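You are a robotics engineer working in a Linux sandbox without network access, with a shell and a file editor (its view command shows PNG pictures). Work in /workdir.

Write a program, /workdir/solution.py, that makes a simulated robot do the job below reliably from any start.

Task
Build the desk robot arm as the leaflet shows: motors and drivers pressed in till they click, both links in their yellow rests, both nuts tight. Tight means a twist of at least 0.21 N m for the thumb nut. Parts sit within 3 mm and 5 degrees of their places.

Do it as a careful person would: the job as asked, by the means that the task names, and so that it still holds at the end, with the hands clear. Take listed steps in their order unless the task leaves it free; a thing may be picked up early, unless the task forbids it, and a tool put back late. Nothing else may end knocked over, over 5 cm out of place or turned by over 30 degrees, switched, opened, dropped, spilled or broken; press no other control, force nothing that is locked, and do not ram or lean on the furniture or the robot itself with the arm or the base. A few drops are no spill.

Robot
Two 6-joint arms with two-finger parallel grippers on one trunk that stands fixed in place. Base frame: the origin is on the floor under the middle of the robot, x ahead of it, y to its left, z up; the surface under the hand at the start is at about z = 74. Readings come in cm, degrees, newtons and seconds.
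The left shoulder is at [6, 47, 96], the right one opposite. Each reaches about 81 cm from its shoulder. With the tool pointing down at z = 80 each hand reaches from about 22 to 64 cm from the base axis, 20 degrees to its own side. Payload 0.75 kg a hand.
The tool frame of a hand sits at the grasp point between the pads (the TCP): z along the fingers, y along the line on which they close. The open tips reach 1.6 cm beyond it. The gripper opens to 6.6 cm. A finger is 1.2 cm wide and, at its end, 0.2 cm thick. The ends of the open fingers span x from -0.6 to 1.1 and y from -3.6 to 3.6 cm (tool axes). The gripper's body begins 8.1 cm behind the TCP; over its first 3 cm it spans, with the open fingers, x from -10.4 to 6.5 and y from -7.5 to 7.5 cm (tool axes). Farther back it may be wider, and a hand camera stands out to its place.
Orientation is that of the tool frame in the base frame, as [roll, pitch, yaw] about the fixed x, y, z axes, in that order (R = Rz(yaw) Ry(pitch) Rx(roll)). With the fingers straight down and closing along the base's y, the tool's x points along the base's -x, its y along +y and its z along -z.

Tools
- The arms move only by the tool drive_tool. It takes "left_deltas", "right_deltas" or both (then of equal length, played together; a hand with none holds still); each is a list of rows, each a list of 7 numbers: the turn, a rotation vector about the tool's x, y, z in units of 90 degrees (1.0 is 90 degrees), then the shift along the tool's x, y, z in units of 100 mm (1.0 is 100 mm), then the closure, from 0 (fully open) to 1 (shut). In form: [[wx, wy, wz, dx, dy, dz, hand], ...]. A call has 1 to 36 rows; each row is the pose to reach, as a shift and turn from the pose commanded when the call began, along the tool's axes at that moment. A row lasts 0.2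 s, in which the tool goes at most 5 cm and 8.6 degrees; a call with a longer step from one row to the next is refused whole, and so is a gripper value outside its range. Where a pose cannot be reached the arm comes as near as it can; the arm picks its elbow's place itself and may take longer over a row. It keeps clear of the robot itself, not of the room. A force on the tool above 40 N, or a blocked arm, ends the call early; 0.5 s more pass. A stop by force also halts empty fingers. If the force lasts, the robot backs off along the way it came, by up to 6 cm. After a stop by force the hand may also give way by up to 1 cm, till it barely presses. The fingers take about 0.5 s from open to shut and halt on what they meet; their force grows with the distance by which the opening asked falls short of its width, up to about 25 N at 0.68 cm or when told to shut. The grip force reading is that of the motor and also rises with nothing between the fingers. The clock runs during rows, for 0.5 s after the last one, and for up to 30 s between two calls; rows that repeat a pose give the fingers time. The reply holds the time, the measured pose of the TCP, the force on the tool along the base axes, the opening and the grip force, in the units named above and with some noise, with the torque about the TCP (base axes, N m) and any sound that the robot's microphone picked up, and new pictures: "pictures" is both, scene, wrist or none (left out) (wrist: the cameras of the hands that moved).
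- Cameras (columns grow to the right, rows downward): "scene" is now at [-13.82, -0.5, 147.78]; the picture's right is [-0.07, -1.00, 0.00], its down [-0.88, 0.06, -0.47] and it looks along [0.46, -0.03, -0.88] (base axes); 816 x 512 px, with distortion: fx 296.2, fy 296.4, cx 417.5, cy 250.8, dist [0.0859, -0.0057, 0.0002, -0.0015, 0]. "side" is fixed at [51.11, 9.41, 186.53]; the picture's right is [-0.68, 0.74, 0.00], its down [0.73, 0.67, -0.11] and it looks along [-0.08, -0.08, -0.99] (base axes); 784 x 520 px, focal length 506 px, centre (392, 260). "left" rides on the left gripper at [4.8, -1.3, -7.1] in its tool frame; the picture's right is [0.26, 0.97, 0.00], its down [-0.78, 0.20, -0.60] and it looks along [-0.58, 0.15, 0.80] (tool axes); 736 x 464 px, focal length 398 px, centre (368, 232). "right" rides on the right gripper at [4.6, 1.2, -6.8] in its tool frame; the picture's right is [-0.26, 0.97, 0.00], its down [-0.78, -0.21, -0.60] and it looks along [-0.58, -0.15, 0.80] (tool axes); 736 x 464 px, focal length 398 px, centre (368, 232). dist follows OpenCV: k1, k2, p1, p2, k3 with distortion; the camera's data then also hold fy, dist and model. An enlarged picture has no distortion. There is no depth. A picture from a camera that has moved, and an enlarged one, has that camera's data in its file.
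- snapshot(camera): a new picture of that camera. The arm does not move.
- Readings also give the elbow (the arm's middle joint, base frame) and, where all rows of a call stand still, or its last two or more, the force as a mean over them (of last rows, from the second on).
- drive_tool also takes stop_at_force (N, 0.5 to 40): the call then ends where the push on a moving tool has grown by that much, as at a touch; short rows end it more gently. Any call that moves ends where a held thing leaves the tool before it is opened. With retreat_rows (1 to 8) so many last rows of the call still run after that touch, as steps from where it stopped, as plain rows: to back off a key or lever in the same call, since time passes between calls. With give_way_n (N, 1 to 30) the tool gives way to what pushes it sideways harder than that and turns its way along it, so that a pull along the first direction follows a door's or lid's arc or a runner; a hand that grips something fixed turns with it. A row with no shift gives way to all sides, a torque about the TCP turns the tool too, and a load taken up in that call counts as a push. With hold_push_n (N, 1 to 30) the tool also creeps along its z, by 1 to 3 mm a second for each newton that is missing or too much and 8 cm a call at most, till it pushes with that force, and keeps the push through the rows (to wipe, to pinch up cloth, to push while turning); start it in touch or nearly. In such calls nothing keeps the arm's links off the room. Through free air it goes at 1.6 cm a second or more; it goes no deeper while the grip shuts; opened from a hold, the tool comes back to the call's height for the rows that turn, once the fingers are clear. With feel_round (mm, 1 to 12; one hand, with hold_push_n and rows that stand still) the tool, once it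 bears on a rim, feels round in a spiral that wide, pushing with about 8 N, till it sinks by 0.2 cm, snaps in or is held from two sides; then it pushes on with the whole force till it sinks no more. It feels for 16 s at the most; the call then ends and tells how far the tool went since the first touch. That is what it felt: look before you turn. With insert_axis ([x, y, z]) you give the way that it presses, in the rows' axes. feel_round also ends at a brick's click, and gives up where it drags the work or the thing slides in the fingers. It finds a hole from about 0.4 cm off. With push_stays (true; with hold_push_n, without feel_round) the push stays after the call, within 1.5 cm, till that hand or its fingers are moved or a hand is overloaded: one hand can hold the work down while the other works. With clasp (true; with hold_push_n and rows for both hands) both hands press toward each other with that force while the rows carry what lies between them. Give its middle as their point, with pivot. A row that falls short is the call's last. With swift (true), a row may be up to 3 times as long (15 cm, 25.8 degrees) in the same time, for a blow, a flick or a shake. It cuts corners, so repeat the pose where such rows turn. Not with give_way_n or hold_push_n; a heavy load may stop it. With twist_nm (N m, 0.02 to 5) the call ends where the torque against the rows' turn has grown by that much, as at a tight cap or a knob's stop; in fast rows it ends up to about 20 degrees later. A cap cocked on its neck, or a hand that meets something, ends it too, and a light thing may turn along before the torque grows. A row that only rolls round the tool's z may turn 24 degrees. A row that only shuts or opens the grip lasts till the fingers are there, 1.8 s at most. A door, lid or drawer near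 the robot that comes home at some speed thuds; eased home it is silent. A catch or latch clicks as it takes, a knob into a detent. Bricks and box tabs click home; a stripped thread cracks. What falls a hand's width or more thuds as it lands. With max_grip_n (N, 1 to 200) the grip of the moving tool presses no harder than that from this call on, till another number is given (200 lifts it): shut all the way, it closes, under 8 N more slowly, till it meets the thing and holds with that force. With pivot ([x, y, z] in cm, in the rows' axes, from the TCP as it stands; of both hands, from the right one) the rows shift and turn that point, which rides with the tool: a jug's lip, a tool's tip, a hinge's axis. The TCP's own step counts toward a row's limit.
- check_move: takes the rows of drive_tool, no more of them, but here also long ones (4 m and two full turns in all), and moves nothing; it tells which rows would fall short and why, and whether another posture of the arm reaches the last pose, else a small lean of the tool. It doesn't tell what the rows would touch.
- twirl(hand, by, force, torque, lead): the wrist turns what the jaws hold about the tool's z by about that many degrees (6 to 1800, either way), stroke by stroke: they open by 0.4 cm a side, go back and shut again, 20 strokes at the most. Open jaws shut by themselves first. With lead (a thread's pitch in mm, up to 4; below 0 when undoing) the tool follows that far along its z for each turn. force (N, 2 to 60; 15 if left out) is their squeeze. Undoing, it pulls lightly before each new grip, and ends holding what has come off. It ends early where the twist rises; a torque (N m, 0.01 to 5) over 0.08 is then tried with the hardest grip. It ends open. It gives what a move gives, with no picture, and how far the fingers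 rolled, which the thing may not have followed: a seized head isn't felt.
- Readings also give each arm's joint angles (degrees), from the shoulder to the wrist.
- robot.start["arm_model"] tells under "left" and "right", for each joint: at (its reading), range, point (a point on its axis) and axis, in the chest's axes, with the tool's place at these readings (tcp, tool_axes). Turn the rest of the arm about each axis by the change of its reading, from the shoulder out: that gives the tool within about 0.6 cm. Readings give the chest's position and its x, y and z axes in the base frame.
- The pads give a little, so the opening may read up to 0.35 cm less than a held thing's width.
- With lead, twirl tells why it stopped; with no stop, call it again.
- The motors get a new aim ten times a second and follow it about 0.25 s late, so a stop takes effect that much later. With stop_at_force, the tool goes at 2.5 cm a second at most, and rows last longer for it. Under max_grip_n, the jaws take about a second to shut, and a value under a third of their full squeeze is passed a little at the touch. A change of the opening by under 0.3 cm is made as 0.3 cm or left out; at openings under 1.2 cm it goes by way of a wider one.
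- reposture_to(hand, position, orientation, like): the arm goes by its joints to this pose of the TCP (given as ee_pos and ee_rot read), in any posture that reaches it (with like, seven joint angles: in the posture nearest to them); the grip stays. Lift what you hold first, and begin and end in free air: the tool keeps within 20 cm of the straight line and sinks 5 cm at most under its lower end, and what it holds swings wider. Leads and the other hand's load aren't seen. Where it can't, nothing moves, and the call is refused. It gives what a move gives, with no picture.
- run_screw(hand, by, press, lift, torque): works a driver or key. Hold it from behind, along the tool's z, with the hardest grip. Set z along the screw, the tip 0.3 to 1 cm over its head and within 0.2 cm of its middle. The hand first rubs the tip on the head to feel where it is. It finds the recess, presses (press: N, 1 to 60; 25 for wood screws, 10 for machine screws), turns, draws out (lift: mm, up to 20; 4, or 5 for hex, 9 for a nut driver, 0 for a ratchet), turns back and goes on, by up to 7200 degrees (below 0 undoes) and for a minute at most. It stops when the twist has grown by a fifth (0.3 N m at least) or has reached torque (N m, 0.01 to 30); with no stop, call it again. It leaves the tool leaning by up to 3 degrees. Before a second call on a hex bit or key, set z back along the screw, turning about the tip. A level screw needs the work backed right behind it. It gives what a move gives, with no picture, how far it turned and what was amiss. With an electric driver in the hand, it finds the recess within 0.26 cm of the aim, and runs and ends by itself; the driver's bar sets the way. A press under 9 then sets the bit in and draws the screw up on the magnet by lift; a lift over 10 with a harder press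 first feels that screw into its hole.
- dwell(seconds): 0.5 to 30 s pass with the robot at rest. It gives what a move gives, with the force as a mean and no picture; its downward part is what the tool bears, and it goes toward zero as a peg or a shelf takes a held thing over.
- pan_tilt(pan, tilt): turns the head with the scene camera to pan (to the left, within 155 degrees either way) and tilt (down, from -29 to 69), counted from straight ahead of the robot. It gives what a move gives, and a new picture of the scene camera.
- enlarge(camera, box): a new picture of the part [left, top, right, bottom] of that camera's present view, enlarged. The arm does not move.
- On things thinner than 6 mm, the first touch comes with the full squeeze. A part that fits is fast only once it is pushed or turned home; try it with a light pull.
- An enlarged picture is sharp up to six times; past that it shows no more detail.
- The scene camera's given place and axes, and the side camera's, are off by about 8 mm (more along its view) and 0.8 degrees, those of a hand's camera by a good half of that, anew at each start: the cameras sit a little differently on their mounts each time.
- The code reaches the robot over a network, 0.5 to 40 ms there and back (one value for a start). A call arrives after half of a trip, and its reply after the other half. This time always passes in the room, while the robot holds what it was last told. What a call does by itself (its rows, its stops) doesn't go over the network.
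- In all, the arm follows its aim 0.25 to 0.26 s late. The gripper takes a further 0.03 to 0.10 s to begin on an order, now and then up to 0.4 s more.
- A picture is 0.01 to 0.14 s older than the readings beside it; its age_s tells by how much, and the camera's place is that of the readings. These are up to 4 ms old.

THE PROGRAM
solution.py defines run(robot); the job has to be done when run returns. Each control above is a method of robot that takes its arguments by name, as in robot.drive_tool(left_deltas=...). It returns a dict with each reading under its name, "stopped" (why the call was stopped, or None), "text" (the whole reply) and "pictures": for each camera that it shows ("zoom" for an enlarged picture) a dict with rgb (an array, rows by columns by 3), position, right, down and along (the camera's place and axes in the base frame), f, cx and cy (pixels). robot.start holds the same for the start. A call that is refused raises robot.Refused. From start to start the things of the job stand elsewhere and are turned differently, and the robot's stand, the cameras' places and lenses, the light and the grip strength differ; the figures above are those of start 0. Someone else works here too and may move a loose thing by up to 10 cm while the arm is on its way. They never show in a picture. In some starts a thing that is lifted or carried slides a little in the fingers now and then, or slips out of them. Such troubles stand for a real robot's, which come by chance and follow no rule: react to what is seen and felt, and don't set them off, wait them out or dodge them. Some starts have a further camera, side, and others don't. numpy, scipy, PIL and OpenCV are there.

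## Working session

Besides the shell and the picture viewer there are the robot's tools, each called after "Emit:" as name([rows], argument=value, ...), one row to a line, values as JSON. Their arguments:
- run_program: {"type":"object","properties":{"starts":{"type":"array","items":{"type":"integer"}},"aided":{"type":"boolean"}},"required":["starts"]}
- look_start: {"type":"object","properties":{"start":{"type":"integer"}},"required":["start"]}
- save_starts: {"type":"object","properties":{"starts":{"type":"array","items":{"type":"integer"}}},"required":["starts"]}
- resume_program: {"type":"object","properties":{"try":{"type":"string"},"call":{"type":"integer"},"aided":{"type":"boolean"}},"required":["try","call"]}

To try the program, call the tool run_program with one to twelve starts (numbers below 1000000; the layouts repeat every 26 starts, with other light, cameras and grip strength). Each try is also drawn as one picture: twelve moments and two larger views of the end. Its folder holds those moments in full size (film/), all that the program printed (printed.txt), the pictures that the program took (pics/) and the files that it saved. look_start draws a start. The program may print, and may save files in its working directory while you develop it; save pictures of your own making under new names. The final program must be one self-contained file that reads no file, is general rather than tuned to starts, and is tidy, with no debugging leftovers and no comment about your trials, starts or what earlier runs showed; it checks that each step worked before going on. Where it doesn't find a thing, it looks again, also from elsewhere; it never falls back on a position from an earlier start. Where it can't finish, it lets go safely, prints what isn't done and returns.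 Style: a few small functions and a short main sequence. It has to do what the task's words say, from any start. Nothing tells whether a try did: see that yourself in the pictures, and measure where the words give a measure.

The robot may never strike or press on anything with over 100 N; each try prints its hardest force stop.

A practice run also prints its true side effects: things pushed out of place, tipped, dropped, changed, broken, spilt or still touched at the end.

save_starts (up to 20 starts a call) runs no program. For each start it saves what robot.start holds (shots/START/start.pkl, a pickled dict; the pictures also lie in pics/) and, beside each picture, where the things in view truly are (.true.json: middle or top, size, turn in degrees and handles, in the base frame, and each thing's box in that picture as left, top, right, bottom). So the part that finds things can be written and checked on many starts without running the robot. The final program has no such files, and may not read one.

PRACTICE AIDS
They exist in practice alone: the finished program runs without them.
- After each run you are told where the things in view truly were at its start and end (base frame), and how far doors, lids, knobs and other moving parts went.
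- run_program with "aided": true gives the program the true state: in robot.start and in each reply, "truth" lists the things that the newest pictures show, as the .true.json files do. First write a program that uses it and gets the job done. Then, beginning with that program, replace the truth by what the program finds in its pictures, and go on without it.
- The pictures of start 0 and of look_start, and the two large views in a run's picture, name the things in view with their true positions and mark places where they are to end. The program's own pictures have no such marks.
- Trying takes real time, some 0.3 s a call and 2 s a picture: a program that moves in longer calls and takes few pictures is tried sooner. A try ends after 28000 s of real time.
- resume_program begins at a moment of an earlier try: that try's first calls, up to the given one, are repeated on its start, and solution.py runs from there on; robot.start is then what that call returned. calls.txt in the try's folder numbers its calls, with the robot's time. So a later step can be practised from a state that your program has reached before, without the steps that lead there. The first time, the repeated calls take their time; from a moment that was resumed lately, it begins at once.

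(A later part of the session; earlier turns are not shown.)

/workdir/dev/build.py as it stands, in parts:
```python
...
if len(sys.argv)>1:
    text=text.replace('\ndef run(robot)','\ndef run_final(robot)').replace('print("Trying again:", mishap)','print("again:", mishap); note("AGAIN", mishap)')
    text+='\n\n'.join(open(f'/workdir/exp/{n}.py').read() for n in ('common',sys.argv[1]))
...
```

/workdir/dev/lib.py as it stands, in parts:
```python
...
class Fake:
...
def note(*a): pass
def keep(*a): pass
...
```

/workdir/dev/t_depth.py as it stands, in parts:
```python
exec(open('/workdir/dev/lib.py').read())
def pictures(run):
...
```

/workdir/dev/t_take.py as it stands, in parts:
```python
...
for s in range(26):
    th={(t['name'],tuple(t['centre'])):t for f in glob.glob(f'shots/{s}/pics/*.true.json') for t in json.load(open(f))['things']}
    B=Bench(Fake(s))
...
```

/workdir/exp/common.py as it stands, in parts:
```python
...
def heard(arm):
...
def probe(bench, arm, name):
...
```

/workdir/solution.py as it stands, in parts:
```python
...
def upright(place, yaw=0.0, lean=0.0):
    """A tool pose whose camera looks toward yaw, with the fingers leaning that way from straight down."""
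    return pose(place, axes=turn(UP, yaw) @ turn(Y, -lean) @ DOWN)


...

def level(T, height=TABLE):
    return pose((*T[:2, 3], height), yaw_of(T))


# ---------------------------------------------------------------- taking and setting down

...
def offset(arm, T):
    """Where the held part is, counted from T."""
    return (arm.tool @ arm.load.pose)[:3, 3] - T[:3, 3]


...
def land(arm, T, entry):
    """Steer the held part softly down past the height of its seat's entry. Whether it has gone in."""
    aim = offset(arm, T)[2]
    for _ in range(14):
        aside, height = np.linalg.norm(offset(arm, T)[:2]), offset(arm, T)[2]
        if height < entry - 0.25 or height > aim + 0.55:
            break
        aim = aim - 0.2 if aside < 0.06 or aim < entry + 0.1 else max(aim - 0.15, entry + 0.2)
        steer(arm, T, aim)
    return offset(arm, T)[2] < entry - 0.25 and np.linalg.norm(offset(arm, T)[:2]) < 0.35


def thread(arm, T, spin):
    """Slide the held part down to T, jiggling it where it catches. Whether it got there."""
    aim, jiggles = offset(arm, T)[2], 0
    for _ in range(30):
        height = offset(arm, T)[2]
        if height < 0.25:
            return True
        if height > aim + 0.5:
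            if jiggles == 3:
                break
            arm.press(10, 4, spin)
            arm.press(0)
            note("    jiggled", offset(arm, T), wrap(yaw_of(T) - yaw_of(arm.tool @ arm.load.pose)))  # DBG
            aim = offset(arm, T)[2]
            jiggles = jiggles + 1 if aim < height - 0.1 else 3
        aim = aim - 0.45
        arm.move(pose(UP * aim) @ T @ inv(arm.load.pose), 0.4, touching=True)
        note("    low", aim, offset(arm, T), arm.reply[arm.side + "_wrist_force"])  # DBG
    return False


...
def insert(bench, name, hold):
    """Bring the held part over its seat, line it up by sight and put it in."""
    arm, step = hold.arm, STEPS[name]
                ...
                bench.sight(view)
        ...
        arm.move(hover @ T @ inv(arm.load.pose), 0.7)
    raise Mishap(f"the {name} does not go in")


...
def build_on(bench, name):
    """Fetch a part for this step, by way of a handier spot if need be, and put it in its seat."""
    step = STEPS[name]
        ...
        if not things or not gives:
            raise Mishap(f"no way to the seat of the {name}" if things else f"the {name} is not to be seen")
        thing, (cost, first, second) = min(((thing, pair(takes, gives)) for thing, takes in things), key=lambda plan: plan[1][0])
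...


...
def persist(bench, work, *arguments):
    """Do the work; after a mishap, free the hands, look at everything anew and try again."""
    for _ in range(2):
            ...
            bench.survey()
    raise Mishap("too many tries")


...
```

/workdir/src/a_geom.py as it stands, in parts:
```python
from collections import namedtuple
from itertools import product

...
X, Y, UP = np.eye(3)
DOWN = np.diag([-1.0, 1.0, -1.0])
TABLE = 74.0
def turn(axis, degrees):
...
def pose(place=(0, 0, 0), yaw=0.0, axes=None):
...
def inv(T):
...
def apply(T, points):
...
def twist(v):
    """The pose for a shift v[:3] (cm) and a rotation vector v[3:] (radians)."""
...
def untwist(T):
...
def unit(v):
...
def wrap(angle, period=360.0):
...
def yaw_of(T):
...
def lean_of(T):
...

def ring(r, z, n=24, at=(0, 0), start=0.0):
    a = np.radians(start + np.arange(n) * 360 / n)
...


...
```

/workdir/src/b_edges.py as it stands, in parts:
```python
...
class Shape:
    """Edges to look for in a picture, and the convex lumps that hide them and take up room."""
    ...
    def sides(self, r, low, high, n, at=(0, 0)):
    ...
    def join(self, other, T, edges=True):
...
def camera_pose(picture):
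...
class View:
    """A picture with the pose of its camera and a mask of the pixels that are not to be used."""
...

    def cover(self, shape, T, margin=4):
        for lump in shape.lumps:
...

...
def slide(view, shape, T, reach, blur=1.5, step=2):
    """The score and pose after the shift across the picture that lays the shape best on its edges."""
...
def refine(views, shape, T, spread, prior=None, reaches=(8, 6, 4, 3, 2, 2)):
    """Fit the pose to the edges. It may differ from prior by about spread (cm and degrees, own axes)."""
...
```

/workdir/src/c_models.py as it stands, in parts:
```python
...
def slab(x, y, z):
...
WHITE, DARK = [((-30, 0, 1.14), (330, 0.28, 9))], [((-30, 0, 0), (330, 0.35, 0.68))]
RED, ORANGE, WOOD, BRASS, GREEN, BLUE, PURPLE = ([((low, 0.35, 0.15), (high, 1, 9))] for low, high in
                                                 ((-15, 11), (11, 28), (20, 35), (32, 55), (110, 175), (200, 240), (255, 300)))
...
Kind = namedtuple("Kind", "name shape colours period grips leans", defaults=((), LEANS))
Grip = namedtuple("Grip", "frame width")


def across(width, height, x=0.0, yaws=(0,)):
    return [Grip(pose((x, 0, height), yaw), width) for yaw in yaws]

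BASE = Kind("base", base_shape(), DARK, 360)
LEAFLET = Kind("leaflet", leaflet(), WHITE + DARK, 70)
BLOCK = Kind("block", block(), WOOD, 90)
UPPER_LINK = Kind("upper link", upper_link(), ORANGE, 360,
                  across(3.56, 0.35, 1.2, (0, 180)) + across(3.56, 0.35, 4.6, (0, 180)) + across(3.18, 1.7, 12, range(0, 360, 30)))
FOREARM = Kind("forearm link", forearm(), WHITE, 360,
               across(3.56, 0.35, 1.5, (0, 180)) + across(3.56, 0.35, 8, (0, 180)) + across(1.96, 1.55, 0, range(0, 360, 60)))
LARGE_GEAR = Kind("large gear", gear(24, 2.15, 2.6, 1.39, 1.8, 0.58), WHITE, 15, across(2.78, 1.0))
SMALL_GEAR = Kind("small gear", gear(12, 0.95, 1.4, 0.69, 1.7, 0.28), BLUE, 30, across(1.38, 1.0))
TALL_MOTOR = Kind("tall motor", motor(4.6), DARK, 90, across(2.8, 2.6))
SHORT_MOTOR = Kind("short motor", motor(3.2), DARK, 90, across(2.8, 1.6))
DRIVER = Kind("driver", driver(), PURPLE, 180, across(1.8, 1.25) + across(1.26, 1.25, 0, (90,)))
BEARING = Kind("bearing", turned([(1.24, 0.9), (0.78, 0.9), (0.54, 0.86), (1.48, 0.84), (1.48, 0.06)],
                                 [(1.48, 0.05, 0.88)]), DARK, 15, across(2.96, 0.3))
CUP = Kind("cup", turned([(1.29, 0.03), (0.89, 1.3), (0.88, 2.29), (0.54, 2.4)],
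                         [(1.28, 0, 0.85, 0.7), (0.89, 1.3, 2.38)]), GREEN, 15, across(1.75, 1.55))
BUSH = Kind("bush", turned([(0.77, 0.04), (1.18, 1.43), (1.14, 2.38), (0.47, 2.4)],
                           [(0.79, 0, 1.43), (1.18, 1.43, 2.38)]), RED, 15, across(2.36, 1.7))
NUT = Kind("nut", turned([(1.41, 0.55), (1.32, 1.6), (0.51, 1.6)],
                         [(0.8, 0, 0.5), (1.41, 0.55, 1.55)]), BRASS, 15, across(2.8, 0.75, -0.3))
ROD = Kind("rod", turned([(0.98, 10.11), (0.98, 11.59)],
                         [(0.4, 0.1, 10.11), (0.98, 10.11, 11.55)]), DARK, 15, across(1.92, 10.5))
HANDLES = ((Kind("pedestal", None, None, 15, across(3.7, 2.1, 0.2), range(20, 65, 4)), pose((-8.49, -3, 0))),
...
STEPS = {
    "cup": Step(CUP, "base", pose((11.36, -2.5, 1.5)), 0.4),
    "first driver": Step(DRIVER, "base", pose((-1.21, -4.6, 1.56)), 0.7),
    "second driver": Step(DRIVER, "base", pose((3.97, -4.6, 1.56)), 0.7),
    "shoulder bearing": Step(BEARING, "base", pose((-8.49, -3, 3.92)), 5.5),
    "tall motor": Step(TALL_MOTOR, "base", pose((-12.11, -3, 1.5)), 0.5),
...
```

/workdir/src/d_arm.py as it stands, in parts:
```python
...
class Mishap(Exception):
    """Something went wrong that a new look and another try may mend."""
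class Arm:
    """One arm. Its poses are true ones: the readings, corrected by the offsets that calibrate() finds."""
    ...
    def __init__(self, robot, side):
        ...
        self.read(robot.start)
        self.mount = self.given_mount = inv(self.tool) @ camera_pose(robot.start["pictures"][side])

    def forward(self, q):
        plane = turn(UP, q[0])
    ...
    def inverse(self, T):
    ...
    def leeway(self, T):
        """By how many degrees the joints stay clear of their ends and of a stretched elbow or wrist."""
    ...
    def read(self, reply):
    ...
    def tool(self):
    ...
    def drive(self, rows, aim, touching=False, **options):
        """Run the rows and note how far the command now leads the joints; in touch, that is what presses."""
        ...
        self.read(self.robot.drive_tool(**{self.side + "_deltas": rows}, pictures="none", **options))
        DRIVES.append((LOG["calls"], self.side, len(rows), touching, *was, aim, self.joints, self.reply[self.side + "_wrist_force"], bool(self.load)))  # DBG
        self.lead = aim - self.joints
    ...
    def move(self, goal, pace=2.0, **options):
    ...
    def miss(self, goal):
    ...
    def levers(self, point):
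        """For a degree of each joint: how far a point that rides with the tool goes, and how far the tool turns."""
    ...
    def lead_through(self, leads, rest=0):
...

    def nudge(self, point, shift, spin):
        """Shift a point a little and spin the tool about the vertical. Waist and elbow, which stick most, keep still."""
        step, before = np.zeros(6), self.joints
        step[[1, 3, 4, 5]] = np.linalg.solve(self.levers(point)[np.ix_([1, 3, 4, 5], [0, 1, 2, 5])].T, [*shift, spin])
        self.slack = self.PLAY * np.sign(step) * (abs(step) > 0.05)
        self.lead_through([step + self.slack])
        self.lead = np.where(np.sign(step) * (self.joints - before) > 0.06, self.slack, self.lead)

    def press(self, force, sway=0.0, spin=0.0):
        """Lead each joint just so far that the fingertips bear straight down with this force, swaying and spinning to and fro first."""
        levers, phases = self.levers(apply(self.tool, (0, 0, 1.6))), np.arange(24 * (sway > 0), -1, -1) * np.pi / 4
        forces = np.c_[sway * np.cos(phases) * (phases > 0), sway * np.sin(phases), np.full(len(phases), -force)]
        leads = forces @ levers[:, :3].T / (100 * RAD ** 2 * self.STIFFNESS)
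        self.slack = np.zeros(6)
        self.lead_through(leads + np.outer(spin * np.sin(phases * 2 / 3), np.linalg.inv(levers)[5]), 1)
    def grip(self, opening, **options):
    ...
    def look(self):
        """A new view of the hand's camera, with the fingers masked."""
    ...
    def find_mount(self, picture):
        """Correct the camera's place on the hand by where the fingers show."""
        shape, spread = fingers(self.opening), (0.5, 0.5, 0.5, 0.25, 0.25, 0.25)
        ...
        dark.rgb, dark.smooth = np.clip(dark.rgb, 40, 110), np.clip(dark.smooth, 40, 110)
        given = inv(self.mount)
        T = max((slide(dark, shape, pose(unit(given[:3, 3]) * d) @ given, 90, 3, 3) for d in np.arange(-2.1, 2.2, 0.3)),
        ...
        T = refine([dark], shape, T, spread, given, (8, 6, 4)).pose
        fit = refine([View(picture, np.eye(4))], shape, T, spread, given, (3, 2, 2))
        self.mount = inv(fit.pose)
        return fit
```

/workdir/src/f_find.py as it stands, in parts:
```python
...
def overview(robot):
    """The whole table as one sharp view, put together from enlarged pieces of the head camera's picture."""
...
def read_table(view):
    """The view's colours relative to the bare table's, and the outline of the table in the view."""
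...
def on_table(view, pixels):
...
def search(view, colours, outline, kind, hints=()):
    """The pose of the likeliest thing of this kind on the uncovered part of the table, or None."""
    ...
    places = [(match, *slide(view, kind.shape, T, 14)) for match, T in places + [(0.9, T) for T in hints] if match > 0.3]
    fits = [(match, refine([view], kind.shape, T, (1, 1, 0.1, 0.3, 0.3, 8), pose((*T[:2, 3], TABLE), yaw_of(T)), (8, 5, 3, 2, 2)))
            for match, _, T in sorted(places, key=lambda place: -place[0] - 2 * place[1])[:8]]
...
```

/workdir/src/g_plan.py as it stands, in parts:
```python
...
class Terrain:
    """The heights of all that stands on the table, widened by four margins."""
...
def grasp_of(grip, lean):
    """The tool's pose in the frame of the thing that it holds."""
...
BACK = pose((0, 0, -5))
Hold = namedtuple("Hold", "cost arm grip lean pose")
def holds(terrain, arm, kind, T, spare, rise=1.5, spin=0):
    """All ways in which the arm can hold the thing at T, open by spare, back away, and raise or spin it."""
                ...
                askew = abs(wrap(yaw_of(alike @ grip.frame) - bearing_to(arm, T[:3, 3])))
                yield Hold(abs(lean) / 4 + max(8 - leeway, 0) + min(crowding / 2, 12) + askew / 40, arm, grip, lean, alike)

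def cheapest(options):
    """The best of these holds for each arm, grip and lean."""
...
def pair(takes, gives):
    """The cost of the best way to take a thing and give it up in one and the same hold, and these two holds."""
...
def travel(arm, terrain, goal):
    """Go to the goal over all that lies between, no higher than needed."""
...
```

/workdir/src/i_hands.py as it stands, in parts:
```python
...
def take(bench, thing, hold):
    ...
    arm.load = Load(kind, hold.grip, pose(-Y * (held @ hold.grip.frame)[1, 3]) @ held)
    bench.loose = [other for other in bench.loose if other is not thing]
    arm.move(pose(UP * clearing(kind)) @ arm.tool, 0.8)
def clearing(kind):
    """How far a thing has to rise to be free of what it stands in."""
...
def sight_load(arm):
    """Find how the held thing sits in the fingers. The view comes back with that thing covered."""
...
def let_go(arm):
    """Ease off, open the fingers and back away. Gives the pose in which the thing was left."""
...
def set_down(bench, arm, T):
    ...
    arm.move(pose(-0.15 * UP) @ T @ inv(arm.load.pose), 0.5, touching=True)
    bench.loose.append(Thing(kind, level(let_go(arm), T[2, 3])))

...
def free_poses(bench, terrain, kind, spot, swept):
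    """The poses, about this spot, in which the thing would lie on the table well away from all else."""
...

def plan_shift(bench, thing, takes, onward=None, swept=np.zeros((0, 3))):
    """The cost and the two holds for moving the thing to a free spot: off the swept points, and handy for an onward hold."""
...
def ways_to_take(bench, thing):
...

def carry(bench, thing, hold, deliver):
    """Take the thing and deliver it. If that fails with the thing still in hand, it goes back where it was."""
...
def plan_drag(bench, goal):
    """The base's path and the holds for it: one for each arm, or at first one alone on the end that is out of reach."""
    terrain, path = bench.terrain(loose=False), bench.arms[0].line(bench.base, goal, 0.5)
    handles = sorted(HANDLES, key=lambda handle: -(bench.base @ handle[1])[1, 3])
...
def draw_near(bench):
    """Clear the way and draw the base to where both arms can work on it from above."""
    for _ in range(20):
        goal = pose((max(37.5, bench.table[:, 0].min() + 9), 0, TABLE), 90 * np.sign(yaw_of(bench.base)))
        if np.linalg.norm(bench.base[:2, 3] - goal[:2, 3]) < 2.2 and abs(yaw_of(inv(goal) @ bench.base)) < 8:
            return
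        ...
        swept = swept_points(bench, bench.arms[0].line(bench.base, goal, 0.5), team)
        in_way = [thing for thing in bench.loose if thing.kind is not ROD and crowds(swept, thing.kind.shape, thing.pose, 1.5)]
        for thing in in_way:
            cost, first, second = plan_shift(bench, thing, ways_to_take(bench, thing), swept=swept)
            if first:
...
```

```bash
cd /workdir; cp -r src /tmp/src_0930; python3 - <<'E'
import re
def sub(f,a,b,n=1):
    s=open(f).read(); assert s.count(a)>=1,(f,a); open(f,'w').write(s.replace(a,b) if n==0 else s.replace(a,b,n))
# geometry
sub('src/a_geom.py','''def ring(r, z''','''def level(T, height=TABLE):
    return pose((*T[:2, 3], height), yaw_of(T))


def ring(r, z''')
sub('src/b_edges.py','''    def cover(self''','''    def lowered(self, T):
        """The pose on the table that looks like T from here."""
        ray = self.camera[:3, 2]
        return level(pose(ray * (TABLE - T[2, 3]) / ray[2]) @ T)

    def cover(self''')
# models
sub('src/c_models.py','''Grip = namedtuple("Grip", "frame width")


def across(width, height, x=0.0, yaws=(0,)):
    return [Grip(pose((x, 0, height), yaw), width) for yaw in yaws]''','''Grip = namedtuple("Grip", "frame width fine")


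def across(width, height, x=0.0, yaws=(0,), fine=True):
    """Grips on a thing; only the fine ones will do for putting it in."""
    return [Grip(pose((x, 0, height), yaw), width, fine) for yaw in yaws]''')
sub('src/c_models.py','BLOCK = Kind("block", block(), WOOD, 90)','BLOCK = Kind("block", block(), WOOD, 90, across(5, 2.0, -1.6), (42, 46, 50))')
sub('src/c_models.py','''across(3.56, 0.35, 1.2, (0, 180)) + across(3.56, 0.35, 4.6, (0, 180)) + across(3.18, 1.7, 12, range(0, 360, 30)))''',
'''across(3.56, 0.35, 1.2, (0, 180)) + across(3.56, 0.35, 4.6, (0, 180), False)
                  + across(3.18, 1.7, 12, range(0, 360, 30), False))''')
sub('src/c_models.py','''across(3.56, 0.35, 1.5, (0, 180)) + across(3.56, 0.35, 8, (0, 180)) + across(1.96, 1.55, 0, range(0, 360, 60)))''',
'''across(3.56, 0.35, 1.5, (0, 180)) + across(3.56, 0.35, 8, (0, 180), False) + across(1.96, 1.55, 0, range(0, 360, 60)))''')
sub('src/c_models.py','90, across(2.8, 2.6))','90, across(2.8, 2.6) + across(3.8, 2.6, 0, (45,), False))')
sub('src/c_models.py','90, across(2.8, 1.6))','90, across(2.8, 1.6) + across(3.8, 1.6, 0, (45,), False))')
sub('src/c_models.py','''ROD = Kind("rod", turned([(0.98, 10.11), (0.98, 11.59)],
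                         [(0.4, 0.1, 10.11), (0.98, 10.11, 11.55)]), DARK, 15, across(1.92, 10.5))''',
'''ROD = Kind("rod", turned([(0.4, 0.1), (0.98, 10.11), (0.98, 11.59)],
                         [(0.4, 0.1, 10.11), (0.98, 10.11, 11.55)]), DARK, 15, across(1.92, 10.5), (0, 8, -8, -16))''')
# arm
s=open('src/d_arm.py').read()
a=s.index('    def nudge('); b=s.index('    def press(')
s=s[:a]+'''    def nudge(self, point, shift, spin):
        """Shift a point a little and spin the tool about the vertical. Waist and elbow, which stick most, keep still."""
        step = np.zeros(6)
        step[[1, 3, 4, 5]] = np.linalg.solve(self.levers(point)[np.ix_([1, 3, 4, 5], [0, 1, 2, 5])].T, [*shift, spin])
        self.lead_through([self.lead + step])

    def roll(self, degrees, **options):
        """Turn the last joint alone. Gives the twist that the hand then bears."""
        n = int(abs(degrees) / 20) + 1
        rows = [[0, 0, float(degrees * min(i, n) / n / 90), 0, 0, 0, self.closure] for i in range(1, n + 2)]
        self.drive(rows, self.joints + self.lead + np.eye(6)[5] * degrees, touching=True, **options)
        return self.reply[self.side + "_moment"][2]

'''+s[b:]
s=s.replace('''        self.mount = inv(fit.pose)
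        return fit''','''        self.mount = self.seen_mount = inv(fit.pose)''')
s=''.join(l for l in s.splitlines(True) if '# DBG' not in l)
open('src/d_arm.py','w').write(s)
# search
sub('src/f_find.py','''    fits = [(match, refine([view], kind.shape, T, (1, 1, 0.1, 0.3, 0.3, 8), pose((*T[:2, 3], TABLE), yaw_of(T)), (8, 5, 3, 2, 2)))''',
'''    spread = (1, 1, 1, 0.8, 0.8, 8) if kind.name == "base" else (1, 1, 0.1, 0.3, 0.3, 8)
    fits = [(match, refine([view], kind.shape, T, spread, level(T), (8, 5, 3, 2, 2)))''')
sub('src/g_plan.py','''                yield Hold(abs(lean) / 4 + max(8 - leeway, 0) + min(crowding / 2, 12) + askew / 40, arm, grip, lean, alike)''',
'''                strain = max(8 - leeway, 0) + max(45 - arm.inverse(tool)[2], 0) / 7
                yield Hold(abs(lean) / 4 + strain + min(crowding / 2, 12) + askew / 40 + 2 * (not grip.fine), arm, grip, lean, alike)''')
E
cat > src/e_calib.py <<'E'
# ---------------------------------------------------------------- calibration

Sighting = namedtuple("Sighting", "arm joints round fit")

# Views of the base from far and from near: the spot on its long axis, the hand's roll and lean, the camera's height.
FAR_VIEWS = ((0, 0, 0, 24), (0, -55, 0, 22), (0, 55, 0, 22), (0, 0, 22, 22), (0, 30, -12, 31), (0, -30, 10, 31))
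NEAR_VIEWS = ((8, 0, 0, 20), (6, 80, 0, 20), (-2, 25, 8, 21), (0, -30, 0, 21), (6, -80, 0, 20))


def upright(place, yaw=0.0, lean=0.0):
    """A tool pose whose camera looks toward yaw, with the fingers leaning that way from straight down."""
    return pose(place, axes=turn(UP, yaw) @ turn(Y, -lean) @ DOWN)


def bearing_to(arm, place):
    return np.degrees(np.arctan2(place[1] - arm.shoulder[1], place[0] - arm.shoulder[0]))


def viewpoint(arm, spot, roll, lean, height):
    """The tool's pose for a look at the spot, as nearly as the arm reaches."""
    goal = upright((0, 0, 0), bearing_to(arm, spot) + roll, lean)
    camera = goal @ arm.mount
    goal[:3, 3] = spot + camera[:3, 2] * height / camera[2, 2] - camera[:3, 3]
    for _ in range(25):
        goal[:2, 3] += unit(arm.shoulder[:2] - goal[:2, 3]) * (arm.leeway(goal) < 6)
    return goal


def fit_arms(arms, sightings, bases):
    """Find the joint offsets and camera mounts with which each round of sightings shows one base lying on the table."""
    places = np.array([[*T[:2, 3], yaw_of(T)] for T in bases])

    def unpack(x):
        return x[:24].reshape(2, 12), [pose((*place[:2], TABLE), place[2]) for place in x[24:].reshape(-1, 3)]

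    def misses(x):
        owns, poses = unpack(x)
        errors = [(x[24:] - places.ravel()) / 10, (owns / np.repeat([3, 3, 0.03, 0.004], 3)).ravel()]
        for arm, joints, k, fit in sightings:
            own = owns[arms.index(arm)]
            seen = inv(arm.forward(joints + own[:6]) @ arm.seen_mount @ twist(own[6:])) @ poses[k]
            doubt = 0.25 * np.linalg.inv(fit.information) + np.diag([0.03] * 3 + [0.0015] * 3) ** 2
            errors.append(np.linalg.solve(np.linalg.cholesky(doubt), untwist(inv(fit.pose) @ seen)))
        return np.concatenate(errors)

    guess = np.concatenate([np.r_[arm.offsets, untwist(inv(arm.seen_mount) @ arm.mount)] for arm in arms] + [places.ravel()])
    owns, poses = unpack(least_squares(misses, guess, loss="soft_l1", f_scale=2, x_scale="jac", max_nfev=30).x)
    for arm, own in zip(arms, owns):
        arm.offsets, arm.mount = own[:6], arm.seen_mount @ twist(own[6:])
    return poses


def sight_base(view, guess):
    starts = [slide(view, BASE.shape, pose(UP * lift) @ guess @ pose(yaw=yaw), 72, 2.5, 3)
              for yaw in (-8, -4, 0, 4, 8) for lift in (-1, 1)]
    starts = [T for _, T in sorted(starts, key=lambda found: -found[0])[:4]]
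    fits = [refine([view], BASE.shape, T, (3, 3, 3, 6, 6, 6), reaches=(14, 10, 8, 6, 4, 3, 2, 2)) for T in starts]
    fits.append(refine([view], BASE.shape, view.lowered(slide(view, BASE.shape, guess, 40)[1]), (3, 3, 3, 6, 6, 6)))
    return max(fits, key=lambda fit: fit.share)


def calibrate(bench, views):
    """Look at the bare base with each hand, and so learn where the hands truly are and where it lies."""
    bench.bases.append(bench.base)
    for arm in bench.arms:
        bench.clear_for(arm)
        for along, *attitude in views:
            spot = apply(bench.base, (along * np.sign(bench.base[1, 0] * arm.shoulder[1]), 0, 0))
            travel(arm, bench.terrain(), viewpoint(arm, spot, *attitude))
            view = arm.look()
            fit = sight_base(view, bench.base)
            note("  calib", arm.side, fit.share, fit.count, untwist(inv(bench.base) @ fit.pose) * [1, 1, 1, 57, 57, 57])  # DBG
            if fit.share > 0.55 and fit.count > 150:
                bench.sightings.append(Sighting(arm, arm.joints, len(bench.bases) - 1, fit._replace(pose=inv(view.camera) @ fit.pose)))
                bench.bases = fit_arms(bench.arms, bench.sightings, bench.bases)
                bench.base = bench.bases[-1]
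        if sum(sighting.arm is arm for sighting in bench.sightings) < 3:
            raise Mishap(f"the {arm.side} hand does not see the base")
    bench.survey(trusted=True)
E
cat > src/h_bench.py <<'E'
# ---------------------------------------------------------------- what the robot knows

Thing = namedtuple("Thing", "kind pose")
Load = namedtuple("Load", "kind grip pose")
SEARCH_ORDER = (UPPER_LINK, FOREARM, BUSH, CUP, NUT, DRIVER, SMALL_GEAR, LARGE_GEAR, TALL_MOTOR, SHORT_MOTOR, BEARING)
FURNITURE = (LEAFLET, BLOCK, ROD)


class Bench:
    """The arms, the base with the parts built onto it (in its own frame), and the other things on the table."""

    def __init__(self, robot):
        self.robot = robot
        self.arms = [Arm(robot, side) for side in ("left", "right")]
        self.base = self.eye = self.table = self.block_back = None
        self.built, self.things, self.bases, self.sightings = {}, [], [], []

    def seat(self, name):
        step = STEPS[name]
        return self.base @ self.built.get(step.parent, np.eye(4)) @ step.seat

    def lying(self, kind):
        return [thing for thing in self.things if thing.kind is kind]

    def assembly(self, root="base"):
        """The shape of all that is built, in the frame of root. Only root and what rides on it keep their edges."""
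        back, riders = inv(self.built.get(root, np.eye(4))), {root}
        shape = Shape().join(BASE.shape, back, root == "base")
        for name, T in self.built.items():
            riders |= {name} if STEPS[name].parent in riders else set()
            shape.join(STEPS[name].kind.shape, back @ T, name in riders)
        return shape

    def terrain(self, parts=True):
        shape = Shape().join(slab(18.5, 130, 9.5), pose((9.25, 0, TABLE)))
        if self.base is not None:
            shape.join(self.assembly(), self.base, edges=False)
        for kind, T in self.things:
            if parts or kind in FURNITURE:
                shape.join(kind.shape, T, edges=False)
        return Terrain(shape)

    def park(self, *arms):
        for arm in arms:
            side = np.sign(arm.shoulder[1])
            goal = upright((30, 52 * side, 104), 12 * side)
            if arm.miss(goal) > 5:
                travel(arm, self.terrain(), goal)

    def clear_for(self, arm):
        self.park(*(other for other in self.arms if other is not arm))

    def survey(self, trusted=False):
        """Find everything with the head camera. Where the base's pose is trusted, it corrects that camera's."""
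        self.park(*self.arms)
        view = overview(self.robot)
        view.camera = view.camera if self.eye is None else self.eye
        colours, outline = read_table(view)
        seen = search(view, colours, outline, BASE._replace(shape=self.assembly()), [] if self.base is None else [self.base])
        if seen is None:
            raise Mishap("the base is not to be seen")
        self.base = self.base if trusted else view.lowered(seen)
        view.camera = self.base @ inv(seen) @ view.camera
        self.eye = view.camera if trusted else self.eye
        self.table, self.things = on_table(view, outline)[:, :2].astype(np.float32), []
        self.find_missing(view, colours, outline)

    def find_missing(self, view, colours, outline):
        view.cover(self.assembly(), self.base, 3)
        for kind, T in self.things:
            view.cover(kind.shape, T, 3)
        wanted = [LEAFLET, BLOCK] + [step.kind for name, step in STEPS.items() if name not in self.built]
        for kind in (LEAFLET, BLOCK, *SEARCH_ORDER):
            for _ in range(sum(other is kind for other in wanted) - len(self.lying(kind))):
                T = search(view, colours, outline, kind)
                found = [] if T is None else [Thing(kind, T)]
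                found += [Thing(ROD, T @ pose(0.4 * UP))] if found and kind is BLOCK and ROD in wanted else []
                for thing in found:
                    self.things.append(thing)
                    view.cover(thing.kind.shape, thing.pose, 3)
        note("survey", self.base[:2, 3], yaw_of(self.base), [k.name for k in SEARCH_ORDER + FURNITURE if len(self.lying(k)) < sum(w is k for w in wanted)])  # DBG

    def look_around(self, kind):
        """Search for a thing that the head does not see, with the hands' cameras and from several sides."""
        for (spot, roll), arm in product((((60, 33), -35), ((55, 12), 0), ((45, 40), 50)), self.arms[::-1]):
            if not self.lying(kind):
                side = np.sign(arm.shoulder[1])
                self.clear_for(arm)
                travel(arm, self.terrain(), viewpoint(arm, np.array([spot[0], spot[1] * side, TABLE]), roll * side, 0, 32))
                view = arm.look()
                self.find_missing(view, *read_table(view))

    def sight(self, view, part="base"):
        """Correct the base's pose from a hand's view. Gives the pose in which that view shows a part on it."""
        shape = self.assembly()
        guesses = self.base, view.lowered(slide(view, shape, self.base, 24)[1])
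        fit = max((refine([view], shape, level(T), (0.5, 0.5, 0.02, 0.1, 0.1, 2), reaches=(5, 3, 2, 2)) for T in guesses),
                  key=lambda fit: fit.share)
        note("  base", fit.share, fit.count, untwist(inv(level(self.base)) @ fit.pose)[:3])  # DBG
        if fit.share < 0.33:
            raise Mishap("the base is not where it was")
        self.base = fit.pose
        if part == "base":
            return self.base
        fit = refine([view], self.assembly(part), self.base @ self.built[part], (0.05, 0.05, 0.02, 0.1, 0.1, 0.5), reaches=(5, 3, 2, 2))
        note("  part", part, fit.share, fit.count, untwist(inv(self.base @ self.built[part]) @ fit.pose) * [1, 1, 1, 57, 57, 57])  # DBG
        return fit.pose if fit.share > 0.35 else self.base @ self.built[part]
E
python3 - <<'E'
def sub(f,a,b):
    s=open(f).read(); assert s.count(a)==1,(f,a,s.count(a)); open(f,'w').write(s.replace(a,b))
f='/workdir/src/i_hands.py'
sub(f,'''    bench.loose = [other for other in bench.loose if other is not thing]''',
'''    bench.things = [other for other in bench.things if other is not thing and not (kind is BLOCK and other.kind is ROD)]''')
sub(f,'bench.loose.append(Thing(kind, level(let_go(arm), T[2, 3])))','bench.things.append(Thing(kind, level(let_go(arm), T[2, 3])))')
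s=open(f).read()
a=s.index('def plan_shift('); b=s.index('def carry(')
s=s[:a]+'''def ways_to_take(terrain, arms, thing):
    return cheapest(hold for arm in arms for hold in holds(terrain, arm, thing.kind, thing.pose, 2.2, clearing(thing.kind)))


def plan_shift(bench, thing, onward=None, swept=np.zeros((0, 3))):
    """The cost and the two holds for moving the thing to a free spot: off the swept points, and handy for an onward hold."""
    terrain, best, tried = bench.terrain(), (np.inf, None, None), 0
    takes = ways_to_take(terrain, bench.arms, thing)
    takers, givers = ({hold.arm for hold in options.values()} for options in (takes, onward or takes))

    def remoteness(spot):
        return sum(max(min(np.linalg.norm((spot - arm.shoulder)[:2]) for arm in arms) - near, 0)
                   for arms, near in ((takers, 66 if thing.kind is BLOCK else 52), (givers, 52))) + 0.1 * np.linalg.norm(spot - thing.pose[:3, 3])

    for spot in sorted(np.mgrid[27:63:3, -57:58:3, TABLE:TABLE + 1].reshape(3, -1).T, key=remoteness) if takes else ():
        for T in free_poses(bench, terrain, thing.kind, spot, swept):
            cost, first, second = pair(takes, ways_to_take(terrain, takers, Thing(thing.kind, T)))
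            if first:
                again = ways_to_take(terrain, givers, Thing(ROD, T @ pose(0.4 * UP)) if thing.kind is BLOCK else Thing(thing.kind, T))
                cost += pair(again, onward or again)[0] + 0.05 * np.linalg.norm(spot - thing.pose[:3, 3])
            best = min(best, (cost, first, second), key=lambda found: found[0])
            tried += min(30 / thing.kind.period, 1)
        if tried > (12 if best[1] else 80):
            break
    return best


'''+s[b:]
s=s.replace('bench.terrain(loose=False)','bench.terrain(parts=False)')
s=s.replace('''pose((max(37.5, bench.table[:, 0].min() + 9), 0, TABLE)''','''pose((max(36, bench.table[:, 0].min() + 8.5), -2, TABLE)''')
s=s.replace('''< 2.2 and abs(yaw_of(inv(goal) @ bench.base)) < 8''','''< 2 and abs(yaw_of(inv(goal) @ bench.base)) < 8''')
s=s.replace('''for thing in bench.loose if thing.kind is not ROD and''','''for thing in bench.things if thing.kind not in FURNITURE and''')
s=s.replace('''plan_shift(bench, thing, ways_to_take(bench, thing), swept=swept)''','''plan_shift(bench, thing, swept=swept)''')
open(f,'w').write(s)
E
cat > src/j_build.py <<'E'
# ---------------------------------------------------------------- putting parts in

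# Where to aim, try after try, in steps of 1.1 mm: along the camera's view, in which it judges least well, and across it.
HOPS = ((0, 0), (1, 0), (-1, 0), (0, 1), (0, -1), (0, 0), (2, 0), (-2, 0), (1, 1), (-1, -1), (1, -1), (-1, 1))


def offset(arm, T):
    """Where the held part is, counted from T."""
    return (arm.tool @ arm.load.pose)[:3, 3] - T[:3, 3]


def hold_over(arm, T, height, pace=0.7, **options):
    arm.move(pose(UP * height) @ T @ inv(arm.load.pose), pace, **options)


def land(arm, T, entry):
    """Steer the held part softly down past the height of its seat's entry. Whether it has gone in."""
    hold_over(arm, T, entry + 1.0)
    hold_over(arm, T, entry + 0.6)
    arm.lead_through([np.r_[0, arm.PLAY[1], 0, arm.lead[3:]]])
    aim = offset(arm, T)[2]
    for _ in range(14):
        held, (*aside, height) = arm.tool @ arm.load.pose, offset(arm, T)
        note("    land", aim - entry, offset(arm, T) - UP * entry, arm.reply[arm.side + "_wrist_force"][2])  # DBG
        if height < entry - 0.27 or height > aim + (0.25 if arm.reply[arm.side + "_wrist_force"][2] > 6 else 0.55):
            break
        aim = aim - 0.2 if np.hypot(*aside) < 0.06 or aim < entry + 0.1 else max(aim - 0.15, entry + 0.2)
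        arm.nudge(held[:3, 3], [*(-0.6 * np.array(aside)), min(aim - height, 0)], wrap(yaw_of(T) - yaw_of(held)))
    return offset(arm, T)[2] < entry - 0.2 and np.linalg.norm(offset(arm, T)[:2]) < 0.4


def thread(arm, T):
    """Slide the held part down to T, jiggling it where it catches. Whether it got there."""
    aim, jiggles = offset(arm, T)[2], 0
    for _ in range(36):
        height = offset(arm, T)[2]
        if height < 0.25:
            return True
        if height > aim + 0.5:
            if jiggles == 3:
                break
            arm.press(10, 4, 4)
            arm.press(0)
            note("    jiggled", offset(arm, T), wrap(yaw_of(T) - yaw_of(arm.tool @ arm.load.pose)))  # DBG
            aim = offset(arm, T)[2]
            jiggles = jiggles + 1 if aim < height - 0.1 else 3
        aim = aim - 0.45
        hold_over(arm, T, aim, 0.4, touching=True)
        note("    low", aim, offset(arm, T), arm.reply[arm.side + "_wrist_force"])  # DBG
    return False


def mesh(arm, T):
    """The large gear's hexagon cannot be seen: try it tooth by tooth. Whether it went down."""
    for turned in (0, 15, 30, -15) * 2:
        if offset(arm, T)[2] < 1:
            arm.press(0)
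            hold_over(arm, pose(offset(arm, T) * [1, 1, 0]) @ T, 1.4, touching=True)
        T = pose(T[:3, 3], yaw_of(T) + turned)
        hold_over(arm, T, 1.4, touching=True)
        if thread(arm, T):
            return True
        T = T @ pose(yaw=-turned)
    return False


def press_home(arm, clicks):
    for force in (14, 22, 30, 35) if clicks else (12, 20):
        if not (clicks and arm.clicked):
            arm.press(force)
            note("    pressed", force, arm.tool[2, 3], arm.reply[arm.side + "_wrist_force"], heard(arm))  # DBG
    arm.press(0)


def screw(arm):
    """Run the nut down in strokes of the wrist and tighten it, in two grips. Whether it is tight."""
    load, seated, tight = arm.load, False, 0
    for _ in range(16):
        if not seated:
            arm.press(7)
        for parts in (2, 1):
            if not seated:
                arm.roll((135 - arm.joints[5]) / parts, twist_nm=0.15)
                seated = bool(arm.reply["stopped"])
        arm.press(0)
        note("    stroke", arm.joints[5], arm.tool[:3, 3], arm.opening, seated)  # DBG
        if seated:
            twists = sorted(arm.roll(2) for _ in range(7))
            note("    twists", twists)  # DBG
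            seated, tight = twists[-2] > 0.16, tight + (twists[-2] > 0.25)
            arm.press(0)
        if tight == 2:
            break
        arm.load = None
        arm.grip(load.grip.width + 1.0)
        for parts in (2, 1):
            arm.roll((max(arm.joints[5] - (20 if seated else 290), -150) - arm.joints[5]) / parts)
        arm.load = load
        arm.grip(0)
    return tight > 0


def in_place(T, seat):
    error = inv(seat) @ T
    note("  PLACE", error[:3, 3], lean_of(error))  # DBG
    return np.linalg.norm(error[:3, 3]) < 0.3 and lean_of(error) < 5


def put_in(bench, name, arm, T, alike):
    """One try at putting the held part in at T. Whether it is home."""
    step, arm.clicked = STEPS[name], False
    if not land(arm, T, step.entry):
        return False
    if step.kind is NUT:
        if not screw(arm):
            print(f"Not done: the {name} does not feel tight.")
        return True
    if step.entry > 1 and not (mesh if step.kind is LARGE_GEAR else thread)(arm, T):
        return False
    clicks = step.kind in (DRIVER, TALL_MOTOR, SHORT_MOTOR)
    press_home(arm, clicks)
    note("  KIN", offset(arm, T))  # DBG
    seat = bench.sight(sight_load(arm), step.parent) @ step.seat
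    placed = in_place(arm.tool @ arm.load.pose, seat)
    return arm.clicked if clicks else placed


def check_part(bench, name, arm):
    """Look whether the part has stayed in its seat."""
    view = arm.look()
    bench.sight(view)
    T = bench.base @ bench.built[name]
    fit = refine([view], bench.assembly(name), T, (0.15, 0.15, 0.2, 1.5, 1.5, 3), reaches=(8, 6, 4, 3, 2, 2))
    note("  CHECK", name, fit.share, fit.count, untwist(inv(T) @ fit.pose) * [1, 1, 1, 57, 57, 57]); keep(view, bench.assembly(name), fit.pose)  # DBG


def insert(bench, name, hold):
    """Bring the held part over its seat, line it up by sight and put it in."""
    arm, step = hold.arm, STEPS[name]
    alike, T = level(inv(bench.seat(name)) @ hold.pose, 0), hold.pose
    travel(arm, bench.terrain(), pose(UP * (step.entry + 1.3)) @ T @ inv(arm.load.pose))
    for hop in HOPS:
        T = bench.sight(sight_load(arm), step.parent) @ step.seat @ alike
        if lean_of(grasp_of(hold.grip, hold.lean) @ arm.load.pose) > 14:
            raise Mishap(f"the {name} has swung round in the fingers")
        ahead = unit((arm.tool @ arm.mount)[:3, 2] * [1, 1, 0])
        note("  HOP", name, arm.side, hold.lean, hop, arm.joints[2])  # DBG
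        if put_in(bench, name, arm, pose(0.11 * (hop[0] * ahead + hop[1] * np.cross(UP, ahead))) @ T, alike):
            let_go(arm)
            bench.built[name] = bench.built.get(step.parent, np.eye(4)) @ step.seat
            return check_part(bench, name, arm)
        probe(bench, arm, name)  # DBG
        arm.press(0)
        hold_over(arm, T, step.entry + 1.3, touching=True)
    raise Mishap(f"the {name} does not go in")


# ---------------------------------------------------------------- the job

def ways_to_give(bench, name):
    step, terrain = STEPS[name], bench.terrain()
    kind = step.kind._replace(grips=[grip for grip in step.kind.grips if grip.fine], leans=(0,) if step.kind is NUT else step.kind.leans)
    return cheapest(hold._replace(cost=hold.cost + max(abs(hold.lean) - 16, 0)) for arm in bench.arms
                    for hold in holds(terrain, arm, kind, bench.seat(name), 1.0, step.entry + 1.3, 30 * (step.kind is LARGE_GEAR)))


def move_block(bench, onward=None):
    """Set the block with the rod aside, away from all other things, and remember the way back."""
    if not bench.lying(BLOCK):
        raise Mishap("the block is not to be seen")
    block = bench.lying(BLOCK)[0]
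    swept = np.vstack([ring(r, TABLE + 1, 12, thing.pose[:2, 3]) for thing in bench.things for r in (4, 9)])
    cost, first, second = plan_shift(bench, block, onward, swept)
    if not first:
        raise Mishap("there is no way to move the block")
    bench.block_back = bench.block_back or first
    shift(bench, block, first, second)
    bench.survey()


def put_block_back(bench):
    bench.look_around(BLOCK)
    for block in bench.lying(BLOCK):
        home = bench.block_back
        takes = ways_to_take(bench.terrain(), [home.arm], block)
        cost, first, second = pair(takes, cheapest([home]))
        if not first:
            raise Mishap("there is no way to put the block back")
        shift(bench, block, first, second)


def build_on(bench, name):
    """Fetch a part for this step, by way of a handier spot if need be, and put it in its seat."""
    kind = STEPS[name].kind
    for _ in range(5):
        bench.look_around(kind)
        terrain, gives = bench.terrain(), ways_to_give(bench, name)
        if not gives:
            raise Mishap(f"there is no way to the seat of the {name}")
        plans = [(*pair(ways_to_take(terrain, bench.arms, thing), gives), thing, True) for thing in bench.lying(kind)]
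        if kind is not ROD and all(plan[0] > 24 for plan in plans):
            plans += [(*plan_shift(bench, thing, gives), thing, False) for thing in bench.lying(kind)]
        cost, first, second, thing, direct = min(plans, key=lambda plan: plan[0], default=(np.inf, None, None, None, None))
        if first and direct:
            return carry(bench, thing, first, lambda: insert(bench, name, second))
        if first:
            shift(bench, thing, first, second)
        elif kind is ROD or not bench.block_back:
            move_block(bench, gives if kind is ROD else None)
        else:
            break
    raise Mishap(f"there is no way to fetch the {name}" if bench.lying(kind) else f"the {name} is not to be seen")


def get_ready(bench):
    bench.survey()
    calibrate(bench, FAR_VIEWS)


def free_hands(bench):
    for arm in bench.arms:
        arm.load = None
        if arm.closure == 1:
            arm.press(0)
            arm.grip(arm.opening + 1.5)
            arm.move(arm.tool @ BACK, 1.2, touching=True)


def persist(bench, work, *arguments):
    """Do the work; after a mishap, free the hands, look at everything anew and try again."""
    for attempt in range(5):
        try:
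            if attempt:
                free_hands(bench)
                bench.survey()
            return work(bench, *arguments)
        except (Mishap, bench.robot.Refused) as mishap:
            print("Trying again:", mishap)
    raise Mishap("too many tries")


def run(robot):
    bench = Bench(robot)
    try:
        persist(bench, get_ready)
        persist(bench, draw_near)
        persist(bench, calibrate, NEAR_VIEWS)
        for name in STEPS:
            persist(bench, build_on, name)
        if bench.block_back:
            persist(bench, put_block_back)
    except Mishap:
        print("Not done:", ", ".join(name for name in STEPS if name not in bench.built) or "putting the block back")
    with suppress(Mishap, robot.Refused):
        free_hands(bench)
        bench.park(*bench.arms)
E
python3 - <<'E'
def sub(f,a,b):
    s=open(f).read(); assert s.count(a)==1,(f,a,s.count(a)); open(f,'w').write(s.replace(a,b))
sub('/workdir/src/a_geom.py','from itertools','from contextlib import suppress\nfrom itertools')
sub('/workdir/src/d_arm.py','''        self.mount = self.given_mount = inv(self.tool) @ camera_pose(robot.start["pictures"][side])
''','''        self.given_mount = inv(self.tool) @ camera_pose(robot.start["pictures"][side])
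        self.mount = self.seen_mount = self.find_mount(robot.start["pictures"][side])
''')
sub('/workdir/src/d_arm.py','given = inv(self.mount)','given = inv(self.given_mount)')
sub('/workdir/src/d_arm.py','''        fit = refine([View(picture, np.eye(4))], shape, T, spread, given, (3, 2, 2))
        self.mount = self.seen_mount = inv(fit.pose)''','''        return inv(refine([View(picture, np.eye(4))], shape, T, spread, given, (3, 2, 2)).pose)''')
sub('/workdir/src/d_arm.py','''"""Correct the camera's place on the hand by where the fingers show."""''','''"""The camera's true place on the hand, from where the fingers show."""''')
E
cat > dev/t_sim.py <<'E'
"""plan all steps offline on surveyed layouts"""
exec(open('/workdir/dev/lib.py').read())
KINDS = {k.name: k for k in SEARCH_ORDER + FURNITURE}
OUT=[]
def shift(bench,thing,first,second):
    OUT.append('[%s>%.0f,%.0f %s%d]'%(thing.kind.name[:7],*second.pose[:2,3],first.arm.side[0],first.lean))
    had=bench.lying(ROD)
    bench.things=[o for o in bench.things if o is not thing and not (thing.kind is BLOCK and o.kind is ROD)]+[Thing(thing.kind,second.pose)]
    if thing.kind is BLOCK and had: bench.things.append(Thing(ROD,second.pose@pose(.4*UP)))
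def drag(bench,path,team): bench.base=path[-1]; OUT.append('drag%d'%len(team))
def carry(bench,thing,first,deliver):
    bench.things=[o for o in bench.things if o is not thing]; deliver()
def insert(bench,name,hold):
    st=STEPS[name]; bench.built[name]=bench.built.get(st.parent,np.eye(4))@st.seat
    OUT.append('%s%d'%(hold.arm.side[0],hold.lean))
Bench.survey=lambda s,**k:None; Bench.park=lambda s,*a:None; Bench.look_around=lambda s,k:None
Arm.find_mount=lambda s,p:s.given_mount
for s in map(int,sys.argv[1:]):
    OUT.clear(); t0=time.time(); S=pickle.load(open(sorted(glob.glob(f'/workdir/runs/*_start{s}/layout.pkl'))[-1],'rb'))
    B=Bench(Fake(s)); B.base=S['base']; B.table=S['table']; B.things=[Thing(KINDS[n],T) for n,T in S['loose']+S.get('fixed',[])]
    if not B.lying(SHORT_MOTOR):
        t=[t for f in glob.glob(f'shots/{s}/pics/*.true.json') for t in json.load(open(f))['things'] if t['name']=='short motor'][0]
        B.things.append(Thing(SHORT_MOTOR,pose((*t['centre'][:2],74),t['yaw'])))
    try:
        draw_near(B)
        for name in STEPS: build_on(B,name)
        if B.block_back: put_block_back(B)
    except Mishap as m: OUT.append('FAIL '+str(m))
    print(s,' '.join(OUT),'%.0fs'%(time.time()-t0),flush=True)
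E
(timeout 500 python3 dev/t_sim.py 0 1 2 3 4 > /tmp/a.txt 2>&1 &) ; timeout 500 python3 dev/t_sim.py 5 6 7 9 10 11; sleep 20; cat /tmp/a.txt
```

```text
5 [bush>33,21 l0] [nut>51,-21 r0] [driver>36,-24 r0] [bearing>30,-33 r0] drag2 [cup>48,-15 r28] r8 r0 l8 l0 l0 l0 l0 l0 l0 r0 r8 r8 r0 r0 r0 l22 r0 30s
6 [bush>36,-24 r0] [cup>51,21 l0] [bearing>36,39 l0] drag2 [cup>48,0 l16] r16 [driver>48,-21 r34] r0 [driver>48,15 l34] l8 l0 l0 l0 l0 l0 l0 l8 r0 r0 r8 r0 r0 r0 r0 31s
7 [bush>39,-27 r0] [driver>42,27 l0] [driver>36,30 l0] [small g>45,-21 r0] [small g>30,-27 r0] [tall mo>30,33 l0] drag2 [cup>48,0 l16] r16 l0 l8 l0 l0 l0 r16 l0 l0 r0 r0 r0 r0 r0 r0 r0 r8 36s
9 [forearm>37,-27 r0] [cup>39,27 l0] [nut>51,-33 r16] [driver>36,33 l0] [bearing>33,-33 r0] drag2 [cup>51,-3 l34] r16 l0 l8 l0 l0 l0 l0 l0 l0 r0 r0 r0 r0 r0 r0 l22 r0 63s
10 [bush>30,-24 r0] [driver>51,-27 r0] drag2 [cup>48,0 l16] r16 r0 l8 r16 l8 l0 r16 l0 l0 r16 r0 r0 r8 r0 r0 r0 r0 15s
11 [bush>30,-24 r0] [driver>39,27 l0] [driver>33,27 l0] drag2 r8 l0 l8 r8 l0 l0 l0 l0 l0 l16 FAIL there is no way to move the block 18s
0 [bush>42,-36 r0] [cup>30,24 l0] [driver>39,-45 r0] [driver>45,24 l0] [small g>39,27 l0] [small g>36,21 l0] drag2 [cup>48,0 l16] r16 l0 r0 l0 l0 [upper l>54,21 l8] l0 l0 l0 [nut>57,45 l8] l0 r0 r0 r0 l0 r0 r0 r0 r0 80s
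1 [cup>39,-27 r0] [nut>45,24 l0] [nut>33,-30 r0] [driver>33,30 l0] [small g>42,30 l0] [bearing>36,39 l0] drag2 [cup>48,0 r16] l16 l-8 l0 l22 l34 [upper l>60,45 l-8] l22 l34 r0 r0 [bearing>57,-51 r34] r0 r0 r0 l8 l0 l0 r22 [block>51,3 r42] l-16 [block>55,-38 r42] 96s
```

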